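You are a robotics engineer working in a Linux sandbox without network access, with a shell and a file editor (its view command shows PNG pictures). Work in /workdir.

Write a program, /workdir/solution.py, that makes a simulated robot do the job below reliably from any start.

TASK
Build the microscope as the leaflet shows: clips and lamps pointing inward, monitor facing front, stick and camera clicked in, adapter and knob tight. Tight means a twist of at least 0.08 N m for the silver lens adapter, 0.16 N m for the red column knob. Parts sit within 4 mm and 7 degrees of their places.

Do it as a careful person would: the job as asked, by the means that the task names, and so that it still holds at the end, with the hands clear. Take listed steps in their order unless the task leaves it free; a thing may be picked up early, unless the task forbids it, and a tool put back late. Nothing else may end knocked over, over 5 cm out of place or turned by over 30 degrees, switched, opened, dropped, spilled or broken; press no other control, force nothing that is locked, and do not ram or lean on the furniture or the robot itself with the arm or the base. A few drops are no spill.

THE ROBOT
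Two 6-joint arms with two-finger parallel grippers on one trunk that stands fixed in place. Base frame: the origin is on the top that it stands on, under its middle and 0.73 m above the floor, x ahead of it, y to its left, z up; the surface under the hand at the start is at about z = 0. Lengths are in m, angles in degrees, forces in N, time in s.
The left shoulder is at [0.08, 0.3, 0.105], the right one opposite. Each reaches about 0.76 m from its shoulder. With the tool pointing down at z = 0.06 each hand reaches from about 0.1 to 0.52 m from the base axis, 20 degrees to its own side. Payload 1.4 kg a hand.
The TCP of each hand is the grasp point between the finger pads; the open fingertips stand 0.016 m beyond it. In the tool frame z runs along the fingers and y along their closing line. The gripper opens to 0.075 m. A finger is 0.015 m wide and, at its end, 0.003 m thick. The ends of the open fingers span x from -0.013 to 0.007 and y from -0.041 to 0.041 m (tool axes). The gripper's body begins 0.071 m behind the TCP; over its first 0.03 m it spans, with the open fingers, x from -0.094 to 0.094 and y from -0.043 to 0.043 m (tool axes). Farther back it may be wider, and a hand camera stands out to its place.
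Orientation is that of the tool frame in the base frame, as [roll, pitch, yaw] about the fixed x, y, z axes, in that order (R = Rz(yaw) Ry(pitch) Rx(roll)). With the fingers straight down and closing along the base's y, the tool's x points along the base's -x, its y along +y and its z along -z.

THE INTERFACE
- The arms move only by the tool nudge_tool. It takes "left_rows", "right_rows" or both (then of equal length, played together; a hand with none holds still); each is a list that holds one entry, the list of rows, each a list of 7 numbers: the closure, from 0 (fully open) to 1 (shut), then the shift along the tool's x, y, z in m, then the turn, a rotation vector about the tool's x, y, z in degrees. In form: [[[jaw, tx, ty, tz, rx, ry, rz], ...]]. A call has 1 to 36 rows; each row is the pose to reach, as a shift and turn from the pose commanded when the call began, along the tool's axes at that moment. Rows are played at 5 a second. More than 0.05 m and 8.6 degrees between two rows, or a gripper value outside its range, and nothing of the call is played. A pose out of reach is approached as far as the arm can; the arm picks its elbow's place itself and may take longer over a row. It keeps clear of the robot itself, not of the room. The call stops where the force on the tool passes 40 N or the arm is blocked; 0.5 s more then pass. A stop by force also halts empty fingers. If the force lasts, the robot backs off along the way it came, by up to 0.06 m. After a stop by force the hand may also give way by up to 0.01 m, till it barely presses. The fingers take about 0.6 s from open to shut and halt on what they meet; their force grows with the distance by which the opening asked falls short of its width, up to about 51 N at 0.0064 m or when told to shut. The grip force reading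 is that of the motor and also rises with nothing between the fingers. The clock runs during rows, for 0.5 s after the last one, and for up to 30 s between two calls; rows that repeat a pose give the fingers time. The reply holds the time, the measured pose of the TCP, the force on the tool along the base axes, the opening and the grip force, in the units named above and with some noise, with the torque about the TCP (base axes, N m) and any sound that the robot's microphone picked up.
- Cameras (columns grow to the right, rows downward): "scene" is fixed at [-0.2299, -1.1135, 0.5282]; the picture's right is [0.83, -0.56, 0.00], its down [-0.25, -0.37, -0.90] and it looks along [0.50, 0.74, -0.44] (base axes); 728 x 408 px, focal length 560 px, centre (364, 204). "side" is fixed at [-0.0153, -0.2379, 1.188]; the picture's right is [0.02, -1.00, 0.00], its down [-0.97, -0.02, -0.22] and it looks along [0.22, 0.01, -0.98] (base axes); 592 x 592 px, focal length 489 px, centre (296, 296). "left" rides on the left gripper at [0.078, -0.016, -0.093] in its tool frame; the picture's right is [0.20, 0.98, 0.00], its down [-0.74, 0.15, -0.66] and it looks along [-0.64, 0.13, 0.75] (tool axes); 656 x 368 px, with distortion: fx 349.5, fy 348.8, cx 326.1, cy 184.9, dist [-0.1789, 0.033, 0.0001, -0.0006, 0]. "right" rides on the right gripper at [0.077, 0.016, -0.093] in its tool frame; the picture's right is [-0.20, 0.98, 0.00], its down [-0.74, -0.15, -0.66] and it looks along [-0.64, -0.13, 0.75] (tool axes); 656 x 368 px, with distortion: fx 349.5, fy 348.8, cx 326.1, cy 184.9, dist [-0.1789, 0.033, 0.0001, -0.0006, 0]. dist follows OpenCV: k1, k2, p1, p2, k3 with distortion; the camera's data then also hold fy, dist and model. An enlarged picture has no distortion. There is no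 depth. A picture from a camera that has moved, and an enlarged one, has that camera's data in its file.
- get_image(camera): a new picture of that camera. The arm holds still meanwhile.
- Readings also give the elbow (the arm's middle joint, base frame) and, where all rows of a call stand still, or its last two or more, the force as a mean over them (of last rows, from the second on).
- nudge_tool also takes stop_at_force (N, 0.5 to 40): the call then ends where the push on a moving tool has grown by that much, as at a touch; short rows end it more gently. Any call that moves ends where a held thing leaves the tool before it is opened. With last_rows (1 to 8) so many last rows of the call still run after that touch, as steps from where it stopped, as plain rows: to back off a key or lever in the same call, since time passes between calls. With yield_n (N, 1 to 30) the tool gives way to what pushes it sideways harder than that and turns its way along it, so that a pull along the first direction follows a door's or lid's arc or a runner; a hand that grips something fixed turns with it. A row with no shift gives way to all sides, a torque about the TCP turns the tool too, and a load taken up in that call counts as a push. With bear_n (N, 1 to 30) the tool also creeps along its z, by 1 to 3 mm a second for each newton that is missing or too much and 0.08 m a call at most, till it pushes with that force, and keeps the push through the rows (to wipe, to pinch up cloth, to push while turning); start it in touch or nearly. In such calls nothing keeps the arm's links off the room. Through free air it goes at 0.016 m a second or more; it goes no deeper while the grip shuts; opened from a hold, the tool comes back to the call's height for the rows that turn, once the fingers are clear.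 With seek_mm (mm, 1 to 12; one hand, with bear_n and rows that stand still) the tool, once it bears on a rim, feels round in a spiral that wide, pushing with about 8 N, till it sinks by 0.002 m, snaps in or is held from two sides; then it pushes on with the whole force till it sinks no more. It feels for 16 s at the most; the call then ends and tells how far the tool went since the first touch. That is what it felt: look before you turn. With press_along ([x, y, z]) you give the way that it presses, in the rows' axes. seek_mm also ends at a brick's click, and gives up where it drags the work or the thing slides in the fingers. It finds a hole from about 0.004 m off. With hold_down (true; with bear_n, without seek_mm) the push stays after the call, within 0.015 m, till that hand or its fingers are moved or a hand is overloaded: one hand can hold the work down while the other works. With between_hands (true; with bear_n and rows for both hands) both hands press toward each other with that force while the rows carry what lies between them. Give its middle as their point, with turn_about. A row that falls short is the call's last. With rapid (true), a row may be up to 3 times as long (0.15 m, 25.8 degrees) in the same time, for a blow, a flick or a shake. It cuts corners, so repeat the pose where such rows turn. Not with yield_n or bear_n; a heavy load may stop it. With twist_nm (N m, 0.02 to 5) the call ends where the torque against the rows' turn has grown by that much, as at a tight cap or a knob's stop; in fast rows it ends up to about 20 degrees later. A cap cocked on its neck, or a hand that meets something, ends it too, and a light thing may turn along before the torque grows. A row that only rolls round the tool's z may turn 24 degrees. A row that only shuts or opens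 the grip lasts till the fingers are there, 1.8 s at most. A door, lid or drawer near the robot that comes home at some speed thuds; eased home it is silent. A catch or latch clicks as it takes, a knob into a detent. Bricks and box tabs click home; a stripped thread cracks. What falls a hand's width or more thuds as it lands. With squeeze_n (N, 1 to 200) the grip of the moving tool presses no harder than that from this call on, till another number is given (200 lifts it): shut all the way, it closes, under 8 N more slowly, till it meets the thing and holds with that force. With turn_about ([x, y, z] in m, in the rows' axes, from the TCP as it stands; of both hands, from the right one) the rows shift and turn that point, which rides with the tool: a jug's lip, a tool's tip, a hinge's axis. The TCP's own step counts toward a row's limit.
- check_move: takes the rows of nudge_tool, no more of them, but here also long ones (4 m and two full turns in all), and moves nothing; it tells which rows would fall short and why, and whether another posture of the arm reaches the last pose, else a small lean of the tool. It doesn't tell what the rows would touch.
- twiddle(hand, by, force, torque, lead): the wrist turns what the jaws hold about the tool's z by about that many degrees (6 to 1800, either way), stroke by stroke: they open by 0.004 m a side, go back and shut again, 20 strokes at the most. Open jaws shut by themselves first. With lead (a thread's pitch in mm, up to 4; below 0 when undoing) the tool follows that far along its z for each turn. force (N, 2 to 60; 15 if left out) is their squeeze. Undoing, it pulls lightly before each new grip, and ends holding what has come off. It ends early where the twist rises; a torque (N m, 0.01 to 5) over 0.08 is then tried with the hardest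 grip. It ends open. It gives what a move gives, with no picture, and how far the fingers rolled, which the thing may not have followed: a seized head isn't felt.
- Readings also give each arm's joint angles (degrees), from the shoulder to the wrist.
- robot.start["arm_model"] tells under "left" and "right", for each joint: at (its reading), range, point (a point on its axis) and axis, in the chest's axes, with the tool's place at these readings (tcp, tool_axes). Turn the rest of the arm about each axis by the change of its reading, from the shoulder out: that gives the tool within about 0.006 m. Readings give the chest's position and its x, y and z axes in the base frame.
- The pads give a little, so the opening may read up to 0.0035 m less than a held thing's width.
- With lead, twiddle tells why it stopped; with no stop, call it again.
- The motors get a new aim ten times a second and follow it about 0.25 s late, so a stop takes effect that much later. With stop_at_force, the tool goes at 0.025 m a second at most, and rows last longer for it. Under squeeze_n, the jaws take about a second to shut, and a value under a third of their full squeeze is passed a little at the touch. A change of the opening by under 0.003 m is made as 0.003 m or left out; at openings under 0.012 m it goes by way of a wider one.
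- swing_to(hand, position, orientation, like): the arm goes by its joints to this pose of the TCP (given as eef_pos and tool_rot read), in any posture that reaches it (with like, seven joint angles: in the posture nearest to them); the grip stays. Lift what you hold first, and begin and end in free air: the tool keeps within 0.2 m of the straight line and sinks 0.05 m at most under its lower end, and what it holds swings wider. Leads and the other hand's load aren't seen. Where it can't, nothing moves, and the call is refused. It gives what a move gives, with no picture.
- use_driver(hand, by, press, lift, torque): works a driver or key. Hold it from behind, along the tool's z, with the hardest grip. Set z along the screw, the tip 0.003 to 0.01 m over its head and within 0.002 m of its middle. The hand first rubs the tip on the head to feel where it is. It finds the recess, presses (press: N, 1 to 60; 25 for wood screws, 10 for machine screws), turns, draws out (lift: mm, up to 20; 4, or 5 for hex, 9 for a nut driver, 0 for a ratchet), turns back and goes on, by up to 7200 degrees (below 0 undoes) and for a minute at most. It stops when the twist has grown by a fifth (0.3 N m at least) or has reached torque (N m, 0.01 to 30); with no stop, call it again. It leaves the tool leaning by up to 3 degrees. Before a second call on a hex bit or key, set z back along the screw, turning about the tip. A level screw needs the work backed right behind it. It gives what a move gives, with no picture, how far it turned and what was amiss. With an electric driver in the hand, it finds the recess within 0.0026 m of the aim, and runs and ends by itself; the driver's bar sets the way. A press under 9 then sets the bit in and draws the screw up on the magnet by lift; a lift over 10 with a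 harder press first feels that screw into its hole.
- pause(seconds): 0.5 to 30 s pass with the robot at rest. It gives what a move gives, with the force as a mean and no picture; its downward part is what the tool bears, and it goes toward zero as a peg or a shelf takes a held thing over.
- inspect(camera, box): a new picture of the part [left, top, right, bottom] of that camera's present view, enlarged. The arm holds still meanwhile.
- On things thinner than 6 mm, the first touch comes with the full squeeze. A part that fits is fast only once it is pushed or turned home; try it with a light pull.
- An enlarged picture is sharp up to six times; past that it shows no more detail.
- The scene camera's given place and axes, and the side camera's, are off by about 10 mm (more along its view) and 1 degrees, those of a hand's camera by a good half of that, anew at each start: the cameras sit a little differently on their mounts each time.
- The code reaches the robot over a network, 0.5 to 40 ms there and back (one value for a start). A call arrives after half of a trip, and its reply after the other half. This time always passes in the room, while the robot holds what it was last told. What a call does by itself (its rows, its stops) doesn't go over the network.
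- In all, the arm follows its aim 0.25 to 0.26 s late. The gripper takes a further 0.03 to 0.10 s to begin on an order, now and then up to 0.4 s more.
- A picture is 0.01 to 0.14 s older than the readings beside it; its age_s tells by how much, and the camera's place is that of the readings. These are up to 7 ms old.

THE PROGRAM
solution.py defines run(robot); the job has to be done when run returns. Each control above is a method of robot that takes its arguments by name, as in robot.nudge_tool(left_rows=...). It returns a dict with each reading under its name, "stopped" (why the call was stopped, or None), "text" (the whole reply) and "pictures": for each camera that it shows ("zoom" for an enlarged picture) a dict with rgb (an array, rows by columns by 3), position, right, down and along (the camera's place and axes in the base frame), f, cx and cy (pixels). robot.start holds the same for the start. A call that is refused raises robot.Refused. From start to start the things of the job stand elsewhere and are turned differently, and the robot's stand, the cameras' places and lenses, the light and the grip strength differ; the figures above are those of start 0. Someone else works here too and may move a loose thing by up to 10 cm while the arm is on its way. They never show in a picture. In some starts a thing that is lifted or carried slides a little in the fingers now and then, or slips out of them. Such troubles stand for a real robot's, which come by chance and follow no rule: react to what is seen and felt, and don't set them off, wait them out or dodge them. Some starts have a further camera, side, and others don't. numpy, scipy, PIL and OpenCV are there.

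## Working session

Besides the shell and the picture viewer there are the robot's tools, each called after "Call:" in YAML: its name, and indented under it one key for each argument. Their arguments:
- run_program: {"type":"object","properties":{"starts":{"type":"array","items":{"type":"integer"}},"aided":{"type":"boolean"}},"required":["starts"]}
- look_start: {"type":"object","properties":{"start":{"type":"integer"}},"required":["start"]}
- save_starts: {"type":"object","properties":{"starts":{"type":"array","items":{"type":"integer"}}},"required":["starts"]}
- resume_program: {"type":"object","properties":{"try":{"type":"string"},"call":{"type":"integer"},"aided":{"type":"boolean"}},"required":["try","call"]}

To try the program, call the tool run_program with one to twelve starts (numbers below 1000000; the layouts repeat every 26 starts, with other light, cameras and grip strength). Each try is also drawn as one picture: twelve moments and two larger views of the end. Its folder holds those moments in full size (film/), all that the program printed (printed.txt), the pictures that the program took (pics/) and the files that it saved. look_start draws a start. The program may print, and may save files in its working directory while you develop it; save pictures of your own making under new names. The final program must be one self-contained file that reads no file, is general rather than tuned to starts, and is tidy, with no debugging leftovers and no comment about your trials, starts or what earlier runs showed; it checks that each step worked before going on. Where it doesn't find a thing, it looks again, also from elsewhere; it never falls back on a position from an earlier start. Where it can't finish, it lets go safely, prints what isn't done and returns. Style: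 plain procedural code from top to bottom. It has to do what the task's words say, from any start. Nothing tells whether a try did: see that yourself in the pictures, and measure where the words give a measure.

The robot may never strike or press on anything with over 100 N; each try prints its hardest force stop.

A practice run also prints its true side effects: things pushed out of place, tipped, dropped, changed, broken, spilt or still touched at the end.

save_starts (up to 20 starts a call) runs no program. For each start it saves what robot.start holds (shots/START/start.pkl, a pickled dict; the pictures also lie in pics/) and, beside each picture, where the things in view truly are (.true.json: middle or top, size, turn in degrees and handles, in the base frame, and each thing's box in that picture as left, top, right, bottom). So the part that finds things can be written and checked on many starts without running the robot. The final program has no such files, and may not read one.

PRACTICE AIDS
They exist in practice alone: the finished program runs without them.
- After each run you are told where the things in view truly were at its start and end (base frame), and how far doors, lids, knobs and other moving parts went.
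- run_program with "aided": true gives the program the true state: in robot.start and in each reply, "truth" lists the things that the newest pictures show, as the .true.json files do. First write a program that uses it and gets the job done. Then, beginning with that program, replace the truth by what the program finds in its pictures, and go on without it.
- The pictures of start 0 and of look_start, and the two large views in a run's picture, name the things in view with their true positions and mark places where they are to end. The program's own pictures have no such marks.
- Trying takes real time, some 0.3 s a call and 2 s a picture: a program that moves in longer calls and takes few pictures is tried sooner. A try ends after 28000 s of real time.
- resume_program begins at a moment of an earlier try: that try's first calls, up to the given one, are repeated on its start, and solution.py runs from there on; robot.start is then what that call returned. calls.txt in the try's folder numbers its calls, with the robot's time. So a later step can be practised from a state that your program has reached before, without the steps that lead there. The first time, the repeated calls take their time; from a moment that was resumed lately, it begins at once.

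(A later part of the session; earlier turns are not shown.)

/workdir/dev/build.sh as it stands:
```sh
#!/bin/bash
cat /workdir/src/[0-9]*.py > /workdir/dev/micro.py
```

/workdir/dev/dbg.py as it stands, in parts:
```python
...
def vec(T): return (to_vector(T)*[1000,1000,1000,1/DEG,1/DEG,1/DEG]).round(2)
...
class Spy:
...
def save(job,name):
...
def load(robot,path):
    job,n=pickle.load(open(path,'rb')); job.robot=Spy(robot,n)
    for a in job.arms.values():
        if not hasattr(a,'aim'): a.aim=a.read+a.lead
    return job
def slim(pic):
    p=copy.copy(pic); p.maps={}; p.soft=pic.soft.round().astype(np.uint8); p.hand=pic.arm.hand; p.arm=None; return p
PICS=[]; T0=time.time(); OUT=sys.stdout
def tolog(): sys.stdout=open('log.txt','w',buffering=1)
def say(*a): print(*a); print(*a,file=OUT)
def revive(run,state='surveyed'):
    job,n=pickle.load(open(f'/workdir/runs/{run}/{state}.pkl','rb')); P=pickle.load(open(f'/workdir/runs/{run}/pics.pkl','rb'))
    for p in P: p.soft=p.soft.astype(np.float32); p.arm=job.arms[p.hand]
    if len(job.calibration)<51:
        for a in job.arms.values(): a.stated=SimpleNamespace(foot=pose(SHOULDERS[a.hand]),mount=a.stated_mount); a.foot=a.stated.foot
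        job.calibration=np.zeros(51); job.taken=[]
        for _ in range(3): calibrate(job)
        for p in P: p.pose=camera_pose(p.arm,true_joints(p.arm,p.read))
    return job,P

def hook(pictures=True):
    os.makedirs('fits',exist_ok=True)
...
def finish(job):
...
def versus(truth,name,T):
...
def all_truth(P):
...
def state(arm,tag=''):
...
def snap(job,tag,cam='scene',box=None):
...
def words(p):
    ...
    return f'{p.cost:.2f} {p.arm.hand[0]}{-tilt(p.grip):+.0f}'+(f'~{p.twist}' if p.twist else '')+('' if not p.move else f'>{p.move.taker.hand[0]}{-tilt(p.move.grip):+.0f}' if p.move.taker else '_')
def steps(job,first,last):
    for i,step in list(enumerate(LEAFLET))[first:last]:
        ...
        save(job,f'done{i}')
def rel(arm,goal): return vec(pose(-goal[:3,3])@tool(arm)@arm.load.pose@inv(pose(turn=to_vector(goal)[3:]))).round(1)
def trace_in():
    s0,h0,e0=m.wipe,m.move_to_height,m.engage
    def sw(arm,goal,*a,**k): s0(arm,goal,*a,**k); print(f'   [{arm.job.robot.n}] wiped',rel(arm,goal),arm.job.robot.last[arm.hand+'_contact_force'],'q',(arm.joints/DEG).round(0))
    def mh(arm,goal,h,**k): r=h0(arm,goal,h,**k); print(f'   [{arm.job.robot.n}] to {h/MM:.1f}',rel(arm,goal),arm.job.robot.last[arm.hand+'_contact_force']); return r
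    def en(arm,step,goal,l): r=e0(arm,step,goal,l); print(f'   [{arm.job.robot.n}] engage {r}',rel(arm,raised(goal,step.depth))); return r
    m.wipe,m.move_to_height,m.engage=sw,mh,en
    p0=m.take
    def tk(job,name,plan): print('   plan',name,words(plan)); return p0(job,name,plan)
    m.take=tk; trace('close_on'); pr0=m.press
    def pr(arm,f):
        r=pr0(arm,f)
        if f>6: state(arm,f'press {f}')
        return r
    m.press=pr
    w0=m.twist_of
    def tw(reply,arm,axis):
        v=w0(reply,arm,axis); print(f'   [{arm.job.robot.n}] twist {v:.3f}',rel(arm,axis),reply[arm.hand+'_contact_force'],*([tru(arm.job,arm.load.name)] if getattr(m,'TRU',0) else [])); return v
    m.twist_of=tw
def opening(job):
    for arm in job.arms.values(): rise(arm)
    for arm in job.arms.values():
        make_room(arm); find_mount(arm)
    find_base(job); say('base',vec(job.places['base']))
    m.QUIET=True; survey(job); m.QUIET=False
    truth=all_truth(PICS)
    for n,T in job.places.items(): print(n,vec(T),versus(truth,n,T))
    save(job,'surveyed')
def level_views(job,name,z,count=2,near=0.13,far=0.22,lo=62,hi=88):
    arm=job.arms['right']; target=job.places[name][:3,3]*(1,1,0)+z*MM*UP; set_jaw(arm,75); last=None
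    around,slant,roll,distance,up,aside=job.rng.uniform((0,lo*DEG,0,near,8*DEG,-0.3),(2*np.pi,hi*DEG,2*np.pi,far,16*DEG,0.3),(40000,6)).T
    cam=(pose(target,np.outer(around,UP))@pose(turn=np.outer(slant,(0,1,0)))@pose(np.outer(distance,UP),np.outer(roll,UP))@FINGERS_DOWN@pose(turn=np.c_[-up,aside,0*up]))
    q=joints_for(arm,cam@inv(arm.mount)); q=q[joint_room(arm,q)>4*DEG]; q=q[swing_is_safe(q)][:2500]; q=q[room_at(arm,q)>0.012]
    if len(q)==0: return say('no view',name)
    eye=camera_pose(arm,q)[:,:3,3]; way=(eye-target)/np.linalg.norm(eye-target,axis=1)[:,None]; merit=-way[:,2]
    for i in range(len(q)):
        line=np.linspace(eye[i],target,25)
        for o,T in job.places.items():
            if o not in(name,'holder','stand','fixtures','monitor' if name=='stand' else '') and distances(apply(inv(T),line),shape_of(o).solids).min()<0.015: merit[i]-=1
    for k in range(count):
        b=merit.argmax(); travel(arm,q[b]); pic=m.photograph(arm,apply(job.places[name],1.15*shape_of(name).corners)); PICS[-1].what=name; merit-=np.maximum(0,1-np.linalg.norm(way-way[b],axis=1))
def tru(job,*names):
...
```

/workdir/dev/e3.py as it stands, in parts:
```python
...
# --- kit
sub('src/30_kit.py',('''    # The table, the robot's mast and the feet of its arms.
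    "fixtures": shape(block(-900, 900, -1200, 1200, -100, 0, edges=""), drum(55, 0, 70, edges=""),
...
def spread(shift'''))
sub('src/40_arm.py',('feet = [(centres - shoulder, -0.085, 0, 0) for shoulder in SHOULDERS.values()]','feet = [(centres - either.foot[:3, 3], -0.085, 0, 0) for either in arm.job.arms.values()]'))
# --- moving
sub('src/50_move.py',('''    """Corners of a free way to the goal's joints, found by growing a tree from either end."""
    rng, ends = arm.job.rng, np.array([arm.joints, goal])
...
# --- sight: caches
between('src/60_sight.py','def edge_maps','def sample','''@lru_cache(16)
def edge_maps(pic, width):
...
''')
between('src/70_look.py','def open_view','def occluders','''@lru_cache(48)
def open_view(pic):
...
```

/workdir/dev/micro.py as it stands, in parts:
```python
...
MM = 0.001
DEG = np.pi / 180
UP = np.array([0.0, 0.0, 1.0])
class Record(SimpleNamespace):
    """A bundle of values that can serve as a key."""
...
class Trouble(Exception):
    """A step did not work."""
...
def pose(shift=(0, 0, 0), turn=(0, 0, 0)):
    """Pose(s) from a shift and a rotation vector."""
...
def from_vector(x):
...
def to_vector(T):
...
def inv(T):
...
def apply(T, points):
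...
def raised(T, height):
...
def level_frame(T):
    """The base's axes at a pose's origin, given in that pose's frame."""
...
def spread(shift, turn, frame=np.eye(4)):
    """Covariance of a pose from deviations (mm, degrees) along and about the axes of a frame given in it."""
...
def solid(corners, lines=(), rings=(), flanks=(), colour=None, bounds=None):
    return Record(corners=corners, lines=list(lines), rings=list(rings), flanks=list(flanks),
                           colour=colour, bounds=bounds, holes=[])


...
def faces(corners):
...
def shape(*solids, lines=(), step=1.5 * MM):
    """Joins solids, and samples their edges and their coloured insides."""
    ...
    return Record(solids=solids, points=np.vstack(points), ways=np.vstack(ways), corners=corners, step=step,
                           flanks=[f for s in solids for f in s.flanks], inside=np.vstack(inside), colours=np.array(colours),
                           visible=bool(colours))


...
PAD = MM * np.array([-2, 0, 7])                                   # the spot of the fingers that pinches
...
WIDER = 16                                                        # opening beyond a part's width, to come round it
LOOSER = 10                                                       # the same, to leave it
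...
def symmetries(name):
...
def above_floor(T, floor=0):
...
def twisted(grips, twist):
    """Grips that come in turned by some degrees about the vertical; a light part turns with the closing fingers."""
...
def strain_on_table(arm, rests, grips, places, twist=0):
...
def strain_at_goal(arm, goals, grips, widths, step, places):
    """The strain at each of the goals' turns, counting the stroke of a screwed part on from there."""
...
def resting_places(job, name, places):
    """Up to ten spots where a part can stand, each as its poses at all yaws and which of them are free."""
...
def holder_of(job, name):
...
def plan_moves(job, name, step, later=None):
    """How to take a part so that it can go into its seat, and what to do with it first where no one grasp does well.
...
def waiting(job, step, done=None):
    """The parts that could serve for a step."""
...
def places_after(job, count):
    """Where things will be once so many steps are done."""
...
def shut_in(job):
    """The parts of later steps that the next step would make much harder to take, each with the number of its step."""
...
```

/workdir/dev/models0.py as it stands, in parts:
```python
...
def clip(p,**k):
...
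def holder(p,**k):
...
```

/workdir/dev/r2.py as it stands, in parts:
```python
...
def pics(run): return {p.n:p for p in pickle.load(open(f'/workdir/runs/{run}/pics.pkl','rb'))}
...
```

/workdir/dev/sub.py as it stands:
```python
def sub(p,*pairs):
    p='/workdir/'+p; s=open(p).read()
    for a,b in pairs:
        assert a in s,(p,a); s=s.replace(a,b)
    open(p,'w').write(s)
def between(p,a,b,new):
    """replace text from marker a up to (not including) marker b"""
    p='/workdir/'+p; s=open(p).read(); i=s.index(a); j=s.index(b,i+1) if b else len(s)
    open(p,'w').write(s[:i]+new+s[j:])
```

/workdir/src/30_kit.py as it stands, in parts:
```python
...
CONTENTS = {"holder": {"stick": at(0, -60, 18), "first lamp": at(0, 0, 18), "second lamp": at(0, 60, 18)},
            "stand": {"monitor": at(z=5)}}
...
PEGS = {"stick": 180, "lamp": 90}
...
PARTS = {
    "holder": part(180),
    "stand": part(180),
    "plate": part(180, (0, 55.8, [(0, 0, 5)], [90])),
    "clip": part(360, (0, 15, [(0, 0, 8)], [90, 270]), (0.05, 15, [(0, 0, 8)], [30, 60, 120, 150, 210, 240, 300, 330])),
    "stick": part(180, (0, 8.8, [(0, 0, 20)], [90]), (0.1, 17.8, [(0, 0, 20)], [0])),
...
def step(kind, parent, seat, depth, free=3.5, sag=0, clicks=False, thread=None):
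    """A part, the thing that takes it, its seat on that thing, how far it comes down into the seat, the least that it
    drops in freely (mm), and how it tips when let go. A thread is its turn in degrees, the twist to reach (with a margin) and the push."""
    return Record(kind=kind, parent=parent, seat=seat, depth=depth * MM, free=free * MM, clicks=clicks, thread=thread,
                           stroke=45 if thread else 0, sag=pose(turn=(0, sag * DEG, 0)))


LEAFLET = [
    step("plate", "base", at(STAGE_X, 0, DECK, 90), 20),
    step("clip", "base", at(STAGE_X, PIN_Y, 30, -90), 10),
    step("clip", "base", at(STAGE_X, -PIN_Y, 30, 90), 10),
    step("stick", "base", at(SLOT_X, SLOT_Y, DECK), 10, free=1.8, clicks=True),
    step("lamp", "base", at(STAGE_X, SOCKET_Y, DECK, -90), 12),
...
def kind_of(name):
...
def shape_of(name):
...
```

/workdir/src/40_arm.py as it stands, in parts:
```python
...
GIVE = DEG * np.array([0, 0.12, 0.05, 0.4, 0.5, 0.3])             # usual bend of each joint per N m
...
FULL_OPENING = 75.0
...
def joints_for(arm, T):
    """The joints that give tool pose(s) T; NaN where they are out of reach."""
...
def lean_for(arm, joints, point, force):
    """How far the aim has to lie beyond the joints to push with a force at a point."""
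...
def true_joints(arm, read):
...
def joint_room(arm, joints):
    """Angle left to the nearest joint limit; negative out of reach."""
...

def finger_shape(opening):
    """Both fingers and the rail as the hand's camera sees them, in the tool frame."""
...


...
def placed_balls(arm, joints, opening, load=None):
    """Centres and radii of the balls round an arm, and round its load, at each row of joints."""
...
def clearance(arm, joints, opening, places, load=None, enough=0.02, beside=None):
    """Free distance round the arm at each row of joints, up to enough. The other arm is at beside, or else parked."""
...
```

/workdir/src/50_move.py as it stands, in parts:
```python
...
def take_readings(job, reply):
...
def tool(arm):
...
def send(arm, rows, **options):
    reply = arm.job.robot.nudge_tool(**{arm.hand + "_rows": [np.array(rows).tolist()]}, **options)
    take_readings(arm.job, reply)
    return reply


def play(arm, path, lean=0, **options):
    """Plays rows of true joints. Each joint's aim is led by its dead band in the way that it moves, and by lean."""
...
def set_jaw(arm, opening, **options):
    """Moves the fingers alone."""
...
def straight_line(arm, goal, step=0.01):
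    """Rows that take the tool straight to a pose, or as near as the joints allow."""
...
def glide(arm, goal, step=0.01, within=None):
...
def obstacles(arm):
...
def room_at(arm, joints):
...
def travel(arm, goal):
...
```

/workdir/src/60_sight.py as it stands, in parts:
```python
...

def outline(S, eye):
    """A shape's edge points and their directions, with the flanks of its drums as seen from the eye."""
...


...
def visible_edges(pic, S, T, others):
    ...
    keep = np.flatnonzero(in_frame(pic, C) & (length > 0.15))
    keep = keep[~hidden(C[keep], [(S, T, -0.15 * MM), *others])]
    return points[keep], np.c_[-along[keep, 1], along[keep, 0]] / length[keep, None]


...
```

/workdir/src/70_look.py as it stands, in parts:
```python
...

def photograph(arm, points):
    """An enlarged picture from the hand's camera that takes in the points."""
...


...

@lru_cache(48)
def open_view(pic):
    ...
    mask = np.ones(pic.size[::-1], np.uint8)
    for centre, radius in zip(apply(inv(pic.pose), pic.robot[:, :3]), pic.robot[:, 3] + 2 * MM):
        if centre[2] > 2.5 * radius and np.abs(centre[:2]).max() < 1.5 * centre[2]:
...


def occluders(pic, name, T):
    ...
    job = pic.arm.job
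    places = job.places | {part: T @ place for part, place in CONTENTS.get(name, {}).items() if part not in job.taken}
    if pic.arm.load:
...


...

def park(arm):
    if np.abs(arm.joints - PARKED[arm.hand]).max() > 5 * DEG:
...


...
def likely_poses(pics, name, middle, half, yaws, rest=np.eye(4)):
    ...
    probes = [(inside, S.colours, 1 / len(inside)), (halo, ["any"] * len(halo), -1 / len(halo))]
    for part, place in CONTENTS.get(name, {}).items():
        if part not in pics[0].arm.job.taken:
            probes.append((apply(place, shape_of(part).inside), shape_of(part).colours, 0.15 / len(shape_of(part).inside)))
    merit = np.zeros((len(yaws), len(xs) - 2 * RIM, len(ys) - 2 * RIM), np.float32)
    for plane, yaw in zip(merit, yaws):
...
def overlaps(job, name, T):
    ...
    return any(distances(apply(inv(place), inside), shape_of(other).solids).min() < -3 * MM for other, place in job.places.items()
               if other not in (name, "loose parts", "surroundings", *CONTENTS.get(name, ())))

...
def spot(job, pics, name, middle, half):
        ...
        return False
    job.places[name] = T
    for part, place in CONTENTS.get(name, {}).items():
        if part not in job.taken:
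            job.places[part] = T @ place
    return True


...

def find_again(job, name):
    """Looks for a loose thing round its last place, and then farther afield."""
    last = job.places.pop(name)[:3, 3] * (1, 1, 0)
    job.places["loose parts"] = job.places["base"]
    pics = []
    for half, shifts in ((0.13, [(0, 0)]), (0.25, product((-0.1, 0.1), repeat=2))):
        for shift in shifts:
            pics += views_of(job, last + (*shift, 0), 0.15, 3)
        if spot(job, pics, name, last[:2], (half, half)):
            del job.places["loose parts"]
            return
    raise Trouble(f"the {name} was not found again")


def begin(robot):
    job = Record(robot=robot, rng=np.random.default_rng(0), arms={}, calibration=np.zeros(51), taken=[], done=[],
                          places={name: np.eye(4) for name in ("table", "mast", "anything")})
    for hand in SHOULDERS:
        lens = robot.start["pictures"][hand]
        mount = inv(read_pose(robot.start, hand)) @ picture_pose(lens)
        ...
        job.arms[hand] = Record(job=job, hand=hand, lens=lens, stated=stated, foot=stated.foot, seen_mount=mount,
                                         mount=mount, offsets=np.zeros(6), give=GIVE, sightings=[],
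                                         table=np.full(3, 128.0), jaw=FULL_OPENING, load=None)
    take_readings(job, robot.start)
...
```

```bash
cd /workdir; cat > /tmp/e1.py <<'E'
import sys; sys.path.insert(0,'/workdir/dev')
from sub import *
sub('src/60_sight.py',
('''def outline(S, eye):''','''def behind(points, balls):
    """Which points lie behind any of the balls (x, y, z, radius)."""
    shares = np.clip(points @ balls[:, :3].T / (points ** 2).sum(1, keepdims=True), 0, 1)
    return (np.linalg.norm(shares[..., None] * points[:, None] - balls[:, :3], axis=-1) < balls[:, 3]).any(1)


def outline(S, eye):'''),
('''    keep = keep[~hidden(C[keep], [(S, T, -0.15 * MM), *others])]
''','''    keep = keep[~hidden(C[keep], [(S, T, -0.15 * MM), *others]) & ~behind(C[keep], pic.other_arm)]
'''))
between('src/70_look.py','def photograph(arm, points):','@lru_cache(48)','''def view_from(arm, joints):
    """What is known of a hand camera's picture before it is taken."""
    camera, lens = camera_pose(arm, joints), arm.lens
    balls = {either: placed_balls(either, joints if either is arm else either.joints, either.opening)
             for either in (arm, other_arm(arm))}
    own, theirs = (np.c_[apply(inv(camera), centres), radii] for centres, radii in balls.values())
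    theirs = theirs[(np.abs(theirs[:, :2]) - theirs[:, 2:3] < 2 * theirs[:, 3:]).all(1)]
    return Record(arm=arm, pose=camera, f=lens["f"], centre=np.array([lens["cx"], lens["cy"]]), table=arm.table,
                  size=np.array(lens["rgb"].shape[1::-1]), fingers=finger_shape(round(arm.opening, 1)),
                  other_arm=theirs, robot=np.vstack([own, theirs]))


def photograph(arm, points):
    """An enlarged picture from the hand's camera that takes in the points."""
    pic, (k1, k2) = view_from(arm, arm.joints), arm.lens["dist"][:2]
    C = apply(inv(pic.pose), points)
    xy = np.clip(C[:, :2] / np.maximum(C[:, 2:], 0.02), -1.2, 1.2)
    r2 = (xy ** 2).sum(1, keepdims=True)
    pixels = xy * (1 + k1 * r2 + k2 * r2 ** 2) * pic.f + pic.centre
    low, high = np.clip(pixels.min(0) - 10, 0, pic.size), np.clip(pixels.max(0) + 10, 0, pic.size)
    half = np.maximum((high - low) / 2, pic.size / 10)
    middle = np.clip((low + high) / 2, half, pic.size - half)
    box = np.r_[middle - half, middle + half].round().astype(int).tolist()
    zoom = arm.job.robot.inspect(camera=arm.hand, box=box)["pictures"]["zoom"]
    pic.soft = cv2.GaussianBlur(np.asarray(zoom["rgb"], np.float32), (0, 0), 0.7)
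    pic.f, pic.centre, pic.size = zoom["f"], np.array([zoom["cx"], zoom["cy"]]) - 0.5, np.array(pic.soft.shape[1::-1])
    pic.read = joints_for(arm.stated, picture_pose(zoom) @ inv(arm.stated.mount))
    pic.pose = camera_pose(arm, true_joints(arm, pic.read))
    return pic


''')
sub('src/70_look.py',
('''zip(apply(inv(pic.pose), pic.robot[:, :3]), pic.robot[:, 3] + 2 * MM)''','''zip(pic.robot[:, :3], pic.robot[:, 3] + 2 * MM)'''),
('''{part: T @ place for part, place in CONTENTS.get(name, {}).items() if part not in job.taken}''','''{part: T @ place for part, place in job.contents.get(name, {}).items()}'''),
('''    for part, place in CONTENTS.get(name, {}).items():
        if part not in pics[0].arm.job.taken:
            probes.append((apply(place, shape_of(part).inside), shape_of(part).colours, 0.15 / len(shape_of(part).inside)))
''','''    for part, place in pics[0].arm.job.contents.get(name, {}).items():
        probes.append((apply(place, shape_of(part).inside), shape_of(part).colours, 0.15 / len(shape_of(part).inside)))
'''),
('''*CONTENTS.get(name, ())))''','''*job.contents.get(name, ())))'''),
('''    job.places[name] = T
    for part, place in CONTENTS.get(name, {}).items():
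        if part not in job.taken:
            job.places[part] = T @ place
    return True
''','''    job.places |= {name: T} | {part: T @ place for part, place in job.contents.get(name, {}).items()}
    return True
'''),
('''def park(arm):''','''def clear_view(arm, names):
    """Joints from which the camera sees much of all these things, and the share of the worst seen one's edges."""
    places = arm.job.places

    def share(joints, name):
        view = view_from(arm, joints)
        points, _ = visible_edges(view, shape_of(name), inv(view.pose) @ places[name], occluders(view, name, places[name]))
        return len(points) / len(outline(shape_of(name), (inv(places[name]) @ view.pose)[:3, 3])[0])

    options = viewpoints(arm, apply(places[names[0]], shape_of(names[0]).corners).mean(0), 0.15, 0.32)[:30]
    return max(((joints, min(share(joints, name) for name in names)) for joints in options),
               key=lambda option: option[1], default=(None, 0))


def park(arm):'''),
('''calibration=np.zeros(51), taken=[], done=[],
                          places={name: np.eye(4) for name in ("table", "mast", "anything")})''',
'''calibration=np.zeros(51), done=[], missing=[],
                 contents={holder: dict(parts) for holder, parts in CONTENTS.items()}, snaps=0,
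                 places={name: np.eye(4) for name in ("table", "mast", "anything")})'''),
('''                                         mount=mount, offsets=np.zeros(6), give=GIVE, sightings=[],
                                         table=np.full(3, 128.0), jaw=FULL_OPENING, load=None)''',
'''                                mount=mount, offsets=np.zeros(6), give=GIVE, sightings=[], table=np.full(3, 128.0),
                                jaw=FULL_OPENING, load=None)'''),
('''    last = job.places.pop(name)[:3, 3] * (1, 1, 0)
    job.places["loose parts"] = job.places["base"]
''','''    name = next((holder for holder, parts in job.contents.items() if name in parts), name)
    last = job.places[name][:3, 3] * (1, 1, 0)
    for thing in (name, *job.contents.get(name, ())):
        del job.places[thing]
    job.places["loose parts"] = job.places["base"]
'''))
sub('src/40_arm.py',('def finger_shape(opening):','@lru_cache(8)\ndef finger_shape(opening):'))
sub('src/50_move.py',('''    take_readings(arm.job, reply)
    return reply
''','''    take_readings(arm.job, reply)
    arm.job.snaps += bool(re.search("snap|click", str(reply.get("heard"))))
    return reply
'''))
sub('src/30_kit.py',('''    """A part, the thing that takes it, its seat on that thing, how far it comes down into the seat, the least that it
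    drops in freely (mm), and how it tips when let go. A thread is its turn in degrees, the twist to reach (with a margin) and the push."""
    return Record(kind=kind, parent=parent, seat=seat, depth=depth * MM, free=free * MM, clicks=clicks, thread=thread,
                           stroke''','''    """A part, the thing that takes it, its seat on that thing, how far it comes down into the seat, the least that it
    drops in freely (mm), and how it tips when let go. A thread is its turn in degrees, the twist to reach (with a margin)
    and the push that goes with it."""
    return Record(kind=kind, parent=parent, seat=seat, depth=depth * MM, free=free * MM, clicks=clicks, thread=thread,
                  stroke'''))
sub('src/20_shapes.py',('''                           colour=colour, bounds=bounds''','''                  colour=colour, bounds=bounds'''),
('''                           flanks=[f for s in solids for f in s.flanks], inside=np.vstack(inside), colours=np.array(colours),
                           visible''','''                  flanks=[f for s in solids for f in s.flanks], inside=np.vstack(inside), colours=np.array(colours),
                  visible'''))
E
python3 /tmp/e1.py
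cat > src/90_hands.py <<'E'
# ---------------------------------------------------------------------------------------------------
# Taking parts, passing them on and letting them go
# ---------------------------------------------------------------------------------------------------

SEEN = 0.27                                                       # share of its edges by which a thing counts as seen


def doubt(arm, guess, shift, turn):
    """Covariance of a pose from its own deviations along the base's axes and from those of the camera."""
    return spread(shift, turn, level_frame(guess)) + spread(1.5, 0.35, inv(guess) @ camera_pose(arm, arm.joints))


def sight(arm, name, guess, *covers):
    """The pose of a thing in a new picture, or None. Each wider covariance has to give a clearly better fit."""
    corners = apply(guess, shape_of(name).corners)
    pic, best, best_score = photograph(arm, np.vstack([corners + 8 * MM, corners - 8 * MM])), None, SEEN / 1.2
    for cover in covers:
        T, score, _ = measure(pic, name, guess, cover)
        if score > 1.2 * best_score:
            best, best_score = T, score
        if best_score > 0.75:
            break
    return best


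def backed(T, distance):
    return T @ pose(-distance * UP)


def held_pose(arm):
    return tool(arm) @ arm.load.pose


def holds(arm, width):
    """Whether the shut fingers are as far apart as a part of this width would keep them."""
    return width - 4.5 < arm.opening < width + 2


def come_in(arm, name, place, grip, opening):
    """Brings the open hand round a part, looking at it on the way."""
    in_air = holder_of(arm.job, name)

    def aim(back):
        floor = 0 if in_air else apply(place, shape_of(name).corners)[:, 2].min()
        return backed(above_floor(place @ grip, floor), back)

    set_jaw(arm, opening)
    joints = joints_for(arm, np.array([aim(back) for back in (0.1, 0.07, 0.035)]))
    usable = joint_room(arm, joints) > 0
    usable[usable] = room_at(arm, joints[usable]) > 4 * MM
    travel(arm, joints[0 if usable.all() else 1 if usable[1:].all() else 2])
    for back in (0.035, 0):
        place = sight(arm, name, place, doubt(arm, place, (3, 3, 2.5 if in_air else 1), 1 if in_air else (0.3, 0.3, 3)))
        if place is None:
            raise Trouble(f"the {name} is not where it was")
        glide(arm, aim(back), within=None if back else 1.2)


def close_on(arm, name, grip, width):
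    set_jaw(arm, 0)
    if not holds(arm, width):
        raise Trouble(f"the {name} is not between the fingers")
    arm.load = Record(name=name, grip=grip, width=width, pose=inv(grip))
    see_load(arm)


def see_load(arm):
    """Finds how the part sits in the fingers, where it can only slide along their faces. Tells whether it shows."""
    load = arm.load
    if not holds(arm, load.width):
        raise Trouble(f"the {load.name} slipped out")
    guess = from_vector(to_vector(load.pose @ load.grip) * (1, 0, 1, 0, 1, 0)) @ inv(load.grip)
    covers = [spread((slide, 0.4, slide), (0.4, turn, 0.4), inv(guess) @ pose(PAD)) for slide, turn in ((2.5, 3), (5, 12))]
    seen = sight(arm, load.name, tool(arm) @ guess, *covers)
    if seen is not None:
        load.pose = inv(tool(arm)) @ seen
    slid = to_vector(pose(-PAD) @ load.pose @ load.grip @ pose(PAD))
    if np.linalg.norm(slid[:3]) > 4 * MM or np.linalg.norm(slid[3:]) > 5 * DEG:
        load.grip = inv(from_vector(to_vector(load.pose @ load.grip) * (1, 0, 1, 0, 1, 0)) @ inv(load.grip))
    arm.job.places[load.name] = held_pose(arm)
    return seen is not None


def let_go(arm):
    """Opens the fingers and draws them back."""
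    load, arm.load = arm.load, None
    set_jaw(arm, load.width + LOOSER)
    glide(arm, backed(tool(arm), 0.035))


def take(plan):
    """Picks a part up. Until it is in the hand it counts as missing."""
    arm, name, job = plan.arm, plan.name, plan.arm.job
    make_room(arm)
    job.missing.append(name)
    come_in(arm, name, plan.place, twisted(plan.grip, plan.twist), plan.width + WIDER + abs(plan.twist))
    close_on(arm, name, plan.grip, plan.width)
    job.missing.remove(name)
    for parts in job.contents.values():
        parts.pop(name, None)
    glide(arm, raised(tool(arm), 0.03), step=0.005)
    see_load(arm)


def carry(arm, place):
    travel(arm, joints_for(arm, place @ inv(arm.load.pose)))


def hand_over(giver, move):
    name = giver.load.name
    make_room(giver)
    carry(giver, move.place)
    see_load(giver)
    come_in(move.taker, name, held_pose(giver), move.grip, move.width + WIDER)
    close_on(move.taker, name, move.grip, move.width)
    let_go(giver)
    see_load(move.taker)
    park(giver)


def press(arm, force):
    """Pushes the held part straight down with a force; with none, the arm relaxes where it is."""
    lean = lean_for(arm, arm.joints, held_pose(arm)[:3, 3], -force * UP)
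    play(arm, [arm.joints] * 4, np.linspace(arm.aim - arm.read, lean, 5)[1:])


def put_down(arm, rest):
    """Stands the held part on the table."""
    carry(arm, raised(rest, 0.03))
    see_load(arm)
    glide(arm, raised(rest, 3 * MM) @ inv(arm.load.pose))
    for force in (3, 3, 0):
        press(arm, force)
    arm.job.places[arm.load.name] = rest
    let_go(arm)


# ---------------------------------------------------------------------------------------------------
# Putting parts in
# ---------------------------------------------------------------------------------------------------

def see_parent(arm, parent):
    guess = arm.job.places[parent]
    return sight(arm, parent, guess, doubt(arm, guess, 0.5, 0.1 if parent == "base" else (0.7, 0.7, 1.3)))


def see_on_parent(arm, name, parent, *deviations):
    """The pose of a part in the frame of the thing that takes it, as seen from where the arm is, or None."""
    under, places = see_parent(arm, parent), arm.job.places
    if under is None:
        return None
    guess = under @ inv(places[parent]) @ places[name]
    seen = sight(arm, name, guess, *[spread(shift, turn, level_frame(guess)) for shift, turn in deviations])
    return None if seen is None else inv(under) @ seen


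def goal_seen_by_other(arm, parent, seat):
    """The seat's pose as the other hand's camera finds it beside the held part, or None."""
    helper, name = other_arm(arm), arm.load.name
    arm.job.places[name] = held_pose(arm)
    joints, share = clear_view(helper, (name, parent))
    if share < 0.1:
        return None
    travel(helper, joints)
    seen = see_on_parent(helper, name, parent, (2, 1))
    park(helper)
    return None if seen is None else held_pose(arm) @ inv(seen) @ seat


def height_over(arm, goal):
    return (inv(goal) @ held_pose(arm))[2, 3]


def line_up(arm, step, seat, helped):
    """Holds the part just over its seat, correcting by sight. Gives the seat's pose."""
    for _ in range(4):
        see_load(arm)
        parent = see_parent(arm, step.parent)
        goal = (arm.job.places[step.parent] if parent is None else parent) @ seat
        over = raised(goal, step.depth + 3 * MM)
        if np.linalg.norm(to_vector(inv(over) @ held_pose(arm)) * [1, 1, 0.5, 0.06, 0.06, 0.06]) < 2.5 * MM:
            break
        glide(arm, over @ inv(arm.load.pose), within=1.2)
    better = goal_seen_by_other(arm, step.parent, seat) if helped or (parent is None and step.parent != "base") else None
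    if better is None:
        return goal
    glide(arm, raised(better, step.depth + 3 * MM) @ inv(arm.load.pose), within=1.2)
    return better


def wipe(arm, goal, reach, push):
    """Wipes the part to and fro over its seat under a light push, each time in another direction, so that it drops in."""
    count = np.arange(1, 19)
    angles = arm.job.rng.uniform(0, np.pi) + count * np.pi / len(count)
    ways = np.sin(count * np.pi / 3)[:, None] * np.c_[np.cos(angles), np.sin(angles), 0 * angles]
    places = raised(goal, height_over(arm, goal)) @ pose(reach * ways, np.outer(np.sin(1.3 * count), DEG * UP))
    path = joints_for(arm, places @ inv(arm.load.pose))
    if np.isfinite(path).all():
        play(arm, path, lean_for(arm, path, places[0, :3, 3], 1.2 * ways - push * UP))


def move_to_height(arm, goal, height):
    """Moves the part straight up or down to a height over its seat, unless it meets something."""
    play(arm, straight_line(arm, raised(tool(arm), height - height_over(arm, goal)), 0.004), stop_at_force=12)


def engage(arm, step, goal, leeway):
    """Feels for the seat with the part's end. Tells whether it has dropped in."""
    play(arm, straight_line(arm, raised(goal, step.depth - 2 * MM) @ inv(arm.load.pose), 0.002))
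    for reach in (2, 2.7, 3.4):
        wipe(arm, goal, reach * MM, 2.5)
        press(arm, 6)
        if height_over(arm, goal) < step.depth - step.free + leeway:
            return True
        press(arm, 1)
    return False


def slide_home(arm, step, goal):
    """Lowers the part until it rests on its seat, working it free where it sticks. Tells whether it got there."""
    for attempt in range(4):
        move_to_height(arm, goal, -1.5 * MM)
        press(arm, 4)
        if height_over(arm, goal) < min(0.3 * step.depth, (2 + attempt) * MM):
            return True
        wipe(arm, goal, 1.5 * MM, 4)
    return False


def click_in(arm, snaps):
    """Pushes harder and harder until one more snap is heard, unless the part skids away. Tells whether it snapped in."""
    start = tool(arm)
    for force in range(10, 35, 4):
        if arm.job.snaps > snaps or np.linalg.norm((tool(arm) - start)[:2, 3]) > (2 + 0.3 * force) * MM:
            break
        press(arm, force)
    return arm.job.snaps > snaps


def stroke_range(arm, joints_at):
    """The widest stretch of turns, round the present one, that the arm has room for."""
    yaws = np.arange(-75, 76, 5)
    joints = joints_at(yaws)
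    good = joint_room(arm, joints) > 3 * DEG
    good[good] = clearance(arm, joints[good], arm.load.width + LOOSER, obstacles(arm)) > 3 * MM
    blocked = np.r_[-80, yaws[~good], 80]
    return blocked[blocked > 0].min() - 5, blocked[blocked < 0].max() + 5


def twist_of(reply, arm, axis):
    """The clockwise twist that the hand puts on a part."""
    lever = (tool(arm) - axis)[:3, 3]
    return (reply[arm.hand + "_wrist_torque"] + np.cross(lever, reply[arm.hand + "_contact_force"])) @ axis[:3, 2]


def screw(arm, step, goal):
    """Runs a part down its thread stroke by stroke. Tells whether the twist has grown by as much as is wanted."""
    whole, wanted, push = step.thread
    grip, start = inv(arm.load.pose), (inv(goal) @ held_pose(arm))[:3, 3]
    yaw, turned, running, ending = 0, 0, [], []

    def joints_at(yaws):
        place = start * (1, 1, max(0, 1 - turned / whole))
        return joints_for(arm, goal @ pose(place, np.outer(yaws, DEG * UP)) @ grip)

    first, last = stroke_range(arm, joints_at)
    while turned < whole + 900 and first - last >= 15:
        if yaw <= last:
            press(arm, 0)
            set_jaw(arm, arm.load.width + LOOSER)
            play(arm, joints_at(np.linspace(yaw, first, 15)))
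            set_jaw(arm, 0)
            yaw = first
        late = turned > whole - 300 or (turned > whole / 2 and running[-1] > np.median(running) + wanted)
        by = min(yaw - last, 8 if late else 40)
        path = joints_at(np.linspace(yaw, yaw - by, 2 + by // 5)[1:])
        reply = play(arm, path, lean_for(arm, path, goal[:3, 3], -UP * (push if late else 3)))
        yaw, turned = yaw - by, turned + by
        (ending if late else running).append(twist_of(reply, arm, goal))
        if len(ending) >= 3 and np.mean(ending[-3:]) > np.median(running) + wanted:
            return True
    return False


def gap_to_seat(arm, name, step, seat):
    """How far a part is from its seat (1 at 3 mm or 5 degrees), seen from here or from a clearer view; None if not seen."""
    job, gaps = arm.job, []
    for looker in (None, arm, other_arm(arm), arm):
        if looker:
            make_room(looker)
            joints, share = clear_view(looker, (name, step.parent))
            if share < 0.1:
                continue
            travel(looker, joints)
        seen = see_on_parent(looker or arm, name, step.parent, (1, 1), ((2, 2, 6), (2, 2, 6)))
        if seen is not None:
            off = to_vector(inv(seat) @ seen) * [1, 1, 1, 1, 1, bool(PARTS[step.kind].turn)]
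            gaps.append(max(np.linalg.norm(off[:3]) / (3 * MM), np.linalg.norm(off[3:]) / (5 * DEG)))
            if gaps[-1] < 1 or len(gaps) == 2:
                break
    return min(gaps, default=None)


def insert(arm, step, seat):
    """Puts the held part into a seat, lets go of it and checks that it sits well."""
    job, load = arm.job, arm.load
    make_room(arm)
    carry(arm, raised(job.places[step.parent] @ seat, step.depth + 5 * MM))
    for attempt in range(6):
        goal, snaps = line_up(arm, step, seat, attempt > 1), job.snaps
        home = engage(arm, step, goal, 0.3 * MM * attempt) and (
            screw(arm, step, goal) if step.thread else click_in(arm, snaps) if step.clicks else slide_home(arm, step, goal))
        press(arm, 0)
        if home:
            job.places[load.name] = job.places[step.parent] @ seat @ step.sag
            let_go(arm)
            gap = gap_to_seat(arm, load.name, step, seat @ step.sag)
            if gap is None:
                job.missing.append(load.name)
                raise Trouble(f"the {load.name} is not seen in its seat")
            if gap < 1:
                return
            make_room(arm)
            come_in(arm, load.name, job.places[load.name], load.grip, load.width + LOOSER)
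            close_on(arm, load.name, load.grip, load.width)
        move_to_height(arm, goal, step.depth + 5 * MM)
    raise Trouble(f"the {load.name} does not go in")
E
cat > src/95_build.py <<'E'
# ---------------------------------------------------------------------------------------------------
# The build
# ---------------------------------------------------------------------------------------------------

def stand_at(arm, rest):
    """Puts the held part down on the table or, if it has a peg, back into its holder."""
    job, name = arm.job, arm.load.name
    make_room(arm)
    if kind_of(name) not in PEGS:
        return put_down(arm, rest)
    seat = inv(job.places["holder"]) @ rest
    insert(arm, step(kind_of(name), "holder", seat, -shape_of(name).corners[:, 2].min() / MM), seat)
    job.contents["holder"][name] = seat


def lay_down(arm):
    """Puts the held part down at the spot that the arm reaches best."""
    places, load = obstacles(arm), arm.load
    rests = np.array([rest for rests, free in resting_places(arm.job, load.name, places) for rest in rests[free]])
    costs = strain_on_table(arm, rests, Record(poses=load.grip[None], widths=np.array([load.width])), places)[:, 0]
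    if np.isinf(costs.min()):
        raise Trouble(f"there is no place to put the {load.name} down")
    stand_at(arm, rests[costs.argmin()])


def carry_out(plan):
    if np.isinf(plan.cost):
        raise Trouble(f"no grasp leads the {plan.name} to its seat")
    if not plan.arm.load:
        take(plan)
    if plan.move and plan.move.taker:
        hand_over(plan.arm, plan.move)
    elif plan.move:
        stand_at(plan.arm, plan.move.place)


def loads(job):
    return [arm.load.name for arm in job.arms.values() if arm.load]


def fetch(job, step):
    """Gets a part for a step into a hand that can put it in. Gives that arm."""
    for _ in range(5):
        plan = min((plan_moves(job, name, step) for name in loads(job) or waiting(job, step)), key=lambda plan: plan.cost)
        grip = plan.grip
        carry_out(plan)
        if not plan.move and np.array_equal(plan.arm.load.grip, grip):
            return plan.arm
    raise Trouble(f"no grasp leads the {step.kind} to its seat")


def install(job, step):
    """Does one step of the leaflet, after moving aside the parts that it would shut in."""
    for name, number in [] if loads(job) else list(shut_in(job)):
        plan = plan_moves(job, name, LEAFLET[number], places_after(job, number))
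        if np.isfinite(plan.cost):
            carry_out(plan)
    arm = fetch(job, step)
    load, seats = arm.load, step.seat @ symmetries(step.kind)
    costs = strain_at_goal(arm, job.places[step.parent] @ seats, load.grip[None], np.array([load.width]), step, obstacles(arm))
    insert(arm, step, seats[costs[:, 0].argmin()])
    job.done.append(load.name)


def free_hands(job):
    """After a trouble, notes what the hands have lost and draws the empty ones back."""
    for arm in job.arms.values():
        if arm.load and not holds(arm, arm.load.width):
            job.places[arm.load.name] = held_pose(arm)
            job.missing.append(arm.load.name)
            arm.load = None
        if not arm.load and room_at(arm, arm.joints) < 0.01:
            set_jaw(arm, max(arm.jaw, arm.opening + LOOSER))
            play(arm, straight_line(arm, backed(tool(arm), 0.04)))


def persist(job, step):
    """Tries a step until it is done, each time finding first whatever has gone missing."""
    for attempt in range(8):
        try:
            if attempt:
                free_hands(job)
            for arm in job.arms.values():
                if arm.load and (kind_of(arm.load.name) != step.kind or attempt % 3 == 2):
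                    lay_down(arm)
            while job.missing:
                find_again(job, job.missing[0])
                del job.missing[0]
            return install(job, step)
        except (Trouble, job.robot.Refused) as trouble:
            print(f"Fitting the {step.kind}: {trouble}.")
    raise Trouble(f"the {step.kind} could not be fitted")


def withdraw(job):
    """Puts down what the hands hold and takes them out of the way."""
    for arm in job.arms.values():
        try:
            free_hands(job)
            if arm.load:
                lay_down(arm)
            park(arm)
        except (Trouble, job.robot.Refused) as trouble:
            print(f"The {arm.hand} arm stays where it is: {trouble}.")


def run(robot):
    job = begin(robot)
    try:
        for arm in job.arms.values():
            rise(arm)
        for arm in job.arms.values():
            make_room(arm)
            find_mount(arm)
        find_base(job)
        survey(job)
        for step in LEAFLET:
            persist(job, step)
        print("The microscope is built.")
    except (Trouble, robot.Refused) as trouble:
        print(f"Stopped: {trouble}. Not fitted: {', '.join(step.kind for step in LEAFLET[len(job.done):])}.")
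    withdraw(job)
E
cd dev; sh build.sh; cat build.sh; python3 -m pyflakes micro.py 2>&1 | head
```

```text
#!/bin/bash
cat /workdir/src/[0-9]*.py > /workdir/dev/micro.py
python3.13: No module named pyflakes
```

```bash
cd /workdir; cat > /tmp/e2.py <<'E'
import sys; sys.path.insert(0,'/workdir/dev')
from sub import *
between('src/70_look.py','def find_again(job, name):','def begin(robot):','''def find_again(job, name):
    """Looks for a loose thing round its last place, and then farther afield."""
    name = next((holder for holder, parts in job.contents.items() if name in parts), name)
    lost = {thing: job.places.pop(thing) for thing in (name, *job.contents.get(name, ()))}
    last, pics = lost[name][:3, 3] * (1, 1, 0), []
    job.places["loose parts"] = job.places["base"]
    try:
        for half, shifts in ((0.13, [(0, 0)]), (0.25, product((-0.1, 0.1), repeat=2))):
            for shift in shifts:
                pics += views_of(job, last + (*shift, 0), 0.15, 3)
            if pics and spot(job, pics, name, last[:2], (half, half)):
                return
        raise Trouble(f"the {name} was not found again")
    finally:
        job.places = lost | job.places
        del job.places["loose parts"]


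''')
sub('src/90_hands.py',('''    guess = arm.job.places[parent]
    return sight(arm, parent, guess, doubt(arm, guess, 0.5, 0.1 if parent == "base" else (0.7, 0.7, 1.3)))
''','''    guess = arm.job.places[parent]
    shift, turn = {"base": (0.5, 0.1), "holder": ((3, 3, 0.5), (0.3, 0.3, 2))}.get(parent, (0.5, (0.7, 0.7, 1.3)))
    return sight(arm, parent, guess, doubt(arm, guess, shift, turn))
'''))
between('dev/dbg.py','def slim(pic):','PICS=[]','''def slim(pic):
    p=Record(**{k:v for k,v in vars(pic).items() if k not in('soft','arm','fingers')}); p.hand=pic.arm.hand; p.opening=pic.arm.opening; p.contents=copy.deepcopy(pic.arm.job.contents); return p
''')
between('dev/dbg.py','def revive(run','def hook(','''def revive(run,state='surveyed'):
    job,n=pickle.load(open(f'/workdir/runs/{run}/{state}.pkl','rb')); P={p.n:p for p in pickle.load(open(f'/workdir/runs/{run}/pics.pkl','rb'))}
    def get(n):
        import glob
        p=Record(**vars(P[n])); p.arm=job.arms[p.hand]; p.fingers=finger_shape(round(p.opening,1))
        p.soft=cv2.GaussianBlur(cv2.imread(glob.glob(f'/workdir/runs/{run}/pics/*{n:03d}_zoom.png')[0])[...,::-1].astype(np.float32),(0,0),0.7)
        job.places=dict(p.places); job.contents=p.contents; p.arm.load=p.load; p.arm.mount=p.mount
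        return p
    return job,P,get

''')
between('dev/dbg.py','def steps(job,first,last):','def rel(arm','')
between('dev/dbg.py','def trace_in():','def level_views','''def trace_in():
    def after(name,f):
        f0=getattr(m,name)
        def g(*a,**k): r=f0(*a,**k); f(r,*a,**k); return r
        setattr(m,name,g)
    def before(name,f):
        f0=getattr(m,name)
        def g(*a,**k): f(*a,**k); return f0(*a,**k)
        setattr(m,name,g)
    N=lambda arm:f'   [{arm.job.robot.n}]'; F=lambda arm:arm.job.robot.last[arm.hand+'_contact_force']
    after('wipe',lambda r,arm,goal,*a:print(N(arm),'wiped',rel(arm,goal),F(arm),'q',(arm.joints/DEG).round(0)))
    after('move_to_height',lambda r,arm,goal,h:print(N(arm),f'to {h/MM:.1f}',rel(arm,goal),F(arm)))
    after('engage',lambda r,arm,step,goal,l:print(N(arm),'engage',r,rel(arm,raised(goal,step.depth))))
    after('slide_home',lambda r,arm,step,goal:print(N(arm),'slide_home',r,rel(arm,goal)))
    after('screw',lambda r,arm,step,goal:print(N(arm),'screw',r,rel(arm,goal)))
    after('stroke_range',lambda r,arm,j:print(N(arm),'stroke',r))
    after('click_in',lambda r,arm,s:print(N(arm),'click_in',r))
    after('press',lambda r,arm,f:f>6 and state(arm,f'press {f}'))
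    after('twist_of',lambda r,reply,arm,axis:print(N(arm),f'twist {r:.3f}',rel(arm,axis),reply[arm.hand+'_contact_force']))
    after('close_on',lambda r,arm,*a:state(arm,'close_on'))
    after('see_load',lambda r,arm:print(N(arm),'load',r,vec(pose(-PAD)@arm.load.pose@arm.load.grip@pose(PAD)).round(1)))
    after('gap_to_seat',lambda r,arm,name,step,seat:print(N(arm),'GAP',name,r and round(r,2),versus(arm.job.robot.truth,name,arm.job.places[name])))
    after('see_on_parent',lambda r,arm,name,parent,*d:print(N(arm),'on parent',name,None if r is None else vec(inv(inv(arm.job.places[parent])@arm.job.places[name])@r).round(1)))
    after('clear_view',lambda r,arm,names:print(N(arm),'clear_view',arm.hand,names,round(r[1],2)))
    before('carry_out',lambda p:print(N(p.arm),'PLAN',p.name,words(p)))
    before('insert',lambda arm,step,seat:save(arm.job,f'held{len(arm.job.done)}'))
    before('find_again',lambda job,name:setattr(m,'QUIET',True))
    def found(r,job,name): m.QUIET=False; say(f'[{job.robot.n}] found again',name,vec(job.places[name]).round(0),versus(job.robot.truth,name,job.places[name]))
    after('find_again',found)
    def begun(job,step):
        m.QUIET=False; print('=====',step.kind,job.robot.last['time_s'],round(time.time()-T0)); save(job,f'before{len(job.done)}'); pickle.dump(PICS,open('pics.pkl','wb'))
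    before('persist',begun)
    before('survey',lambda job:(say('base',vec(job.places['base'])),setattr(m,'QUIET',True)))
    def surveyed(r,job):
        truth=all_truth(PICS)
        for n,T in job.places.items(): print(n,vec(T),versus(truth,n,T))
        save(job,'surveyed')
    after('survey',surveyed)
    after('begin',lambda job,robot:JOB.append(job))
    def told(text):
        job=JOB[-1]; say(f'[{job.robot.n}] >>',text)
        e=sys.exc_info()[1]
        if e:
            print(''.join(traceback.format_tb(e.__traceback__)[-5:])); m.QUIET=False
            for a in job.arms.values(): state(a,a.load.name if a.load else '-')
            save(job,f'trouble{job.robot.n}')
            if job.robot.truth is not None and len(job.done)<15:
                snap(job,'trouble'); print(brief(job.robot.truth,LEAFLET[len(job.done)].kind.split()[-1]))
    m.print=told
JOB=[]
def brief(truth,*names): return ' | '.join(f"{t['name'].split()[-1]} {np.array(t['centre'])*1000} yaw {t['yaw']} tilt {t['tilt']}" for n in names for t in truth if n in t['name'])
def full(robot,path=None):
    """whole job, or the rest of it from a saved state"""
    hook(); tolog(); trace_in()
    try:
        if path:
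            job=load(robot,path); JOB.append(job)
            try:
                for st in LEAFLET[len(job.done):]: m.persist(job,st)
                m.print('built')
            except (Trouble,robot.Refused) as t: m.print(f'stopped {t}')
            m.withdraw(job)
        else: m.run(Spy(robot))
    except Exception: say(traceback.format_exc()[-1500:])
    finish(JOB[-1])
''')
sub('dev/dbg.py',("'fixtures',",""),("""    for a in job.arms.values():
        if not hasattr(a,'aim'): a.aim=a.read+a.lead
""",""))
E
python3 /tmp/e2.py; cd dev; sh build.sh; ls ../runs/026_start0/pics | tail -5; cat > ../solution.py <<'E'
import sys; sys.path.insert(0,'/workdir/dev')
from dbg import *
def run(robot): full(robot)
E
cat > names.py <<'E'
"""poor man's pyflakes: undefined globals and unused top-level names"""
import ast,sys,builtins,symtable,re
src=open(sys.argv[1] if len(sys.argv)>1 else '/workdir/dev/micro.py').read()
top=symtable.symtable(src,'x','exec'); defined={s.get_name() for s in top.get_symbols() if s.is_assigned() or s.is_imported() or s.is_namespace()}
def walk(t):
    for s in t.get_symbols():
        if s.is_global() and s.is_referenced() and s.get_name() not in defined and not hasattr(builtins,s.get_name()): print('undefined',s.get_name(),'in',t.get_name())
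    for c in t.get_children(): walk(c)
walk(top)
for n in defined:
    if len(re.findall(r'\b'+n+r'\b',src))<2 and n!='run': print('unused',n)
print(len(src.split('\n')),'lines; long:',[i+1 for i,l in enumerate(src.split('\n')) if len(l)>130])
E
python3 names.py; python3 -c "
from dbg import *
hook(); trace_in()"; free -m
```

```text
1216_zoom.png
1219_zoom.json
1219_zoom.png
1223_zoom.json
1223_zoom.png
1857 lines; long: [1365]
               total        used        free      shared  buff/cache   available
Mem:            3984         367        3541          13         301        3617
Swap:              0           0           0
```

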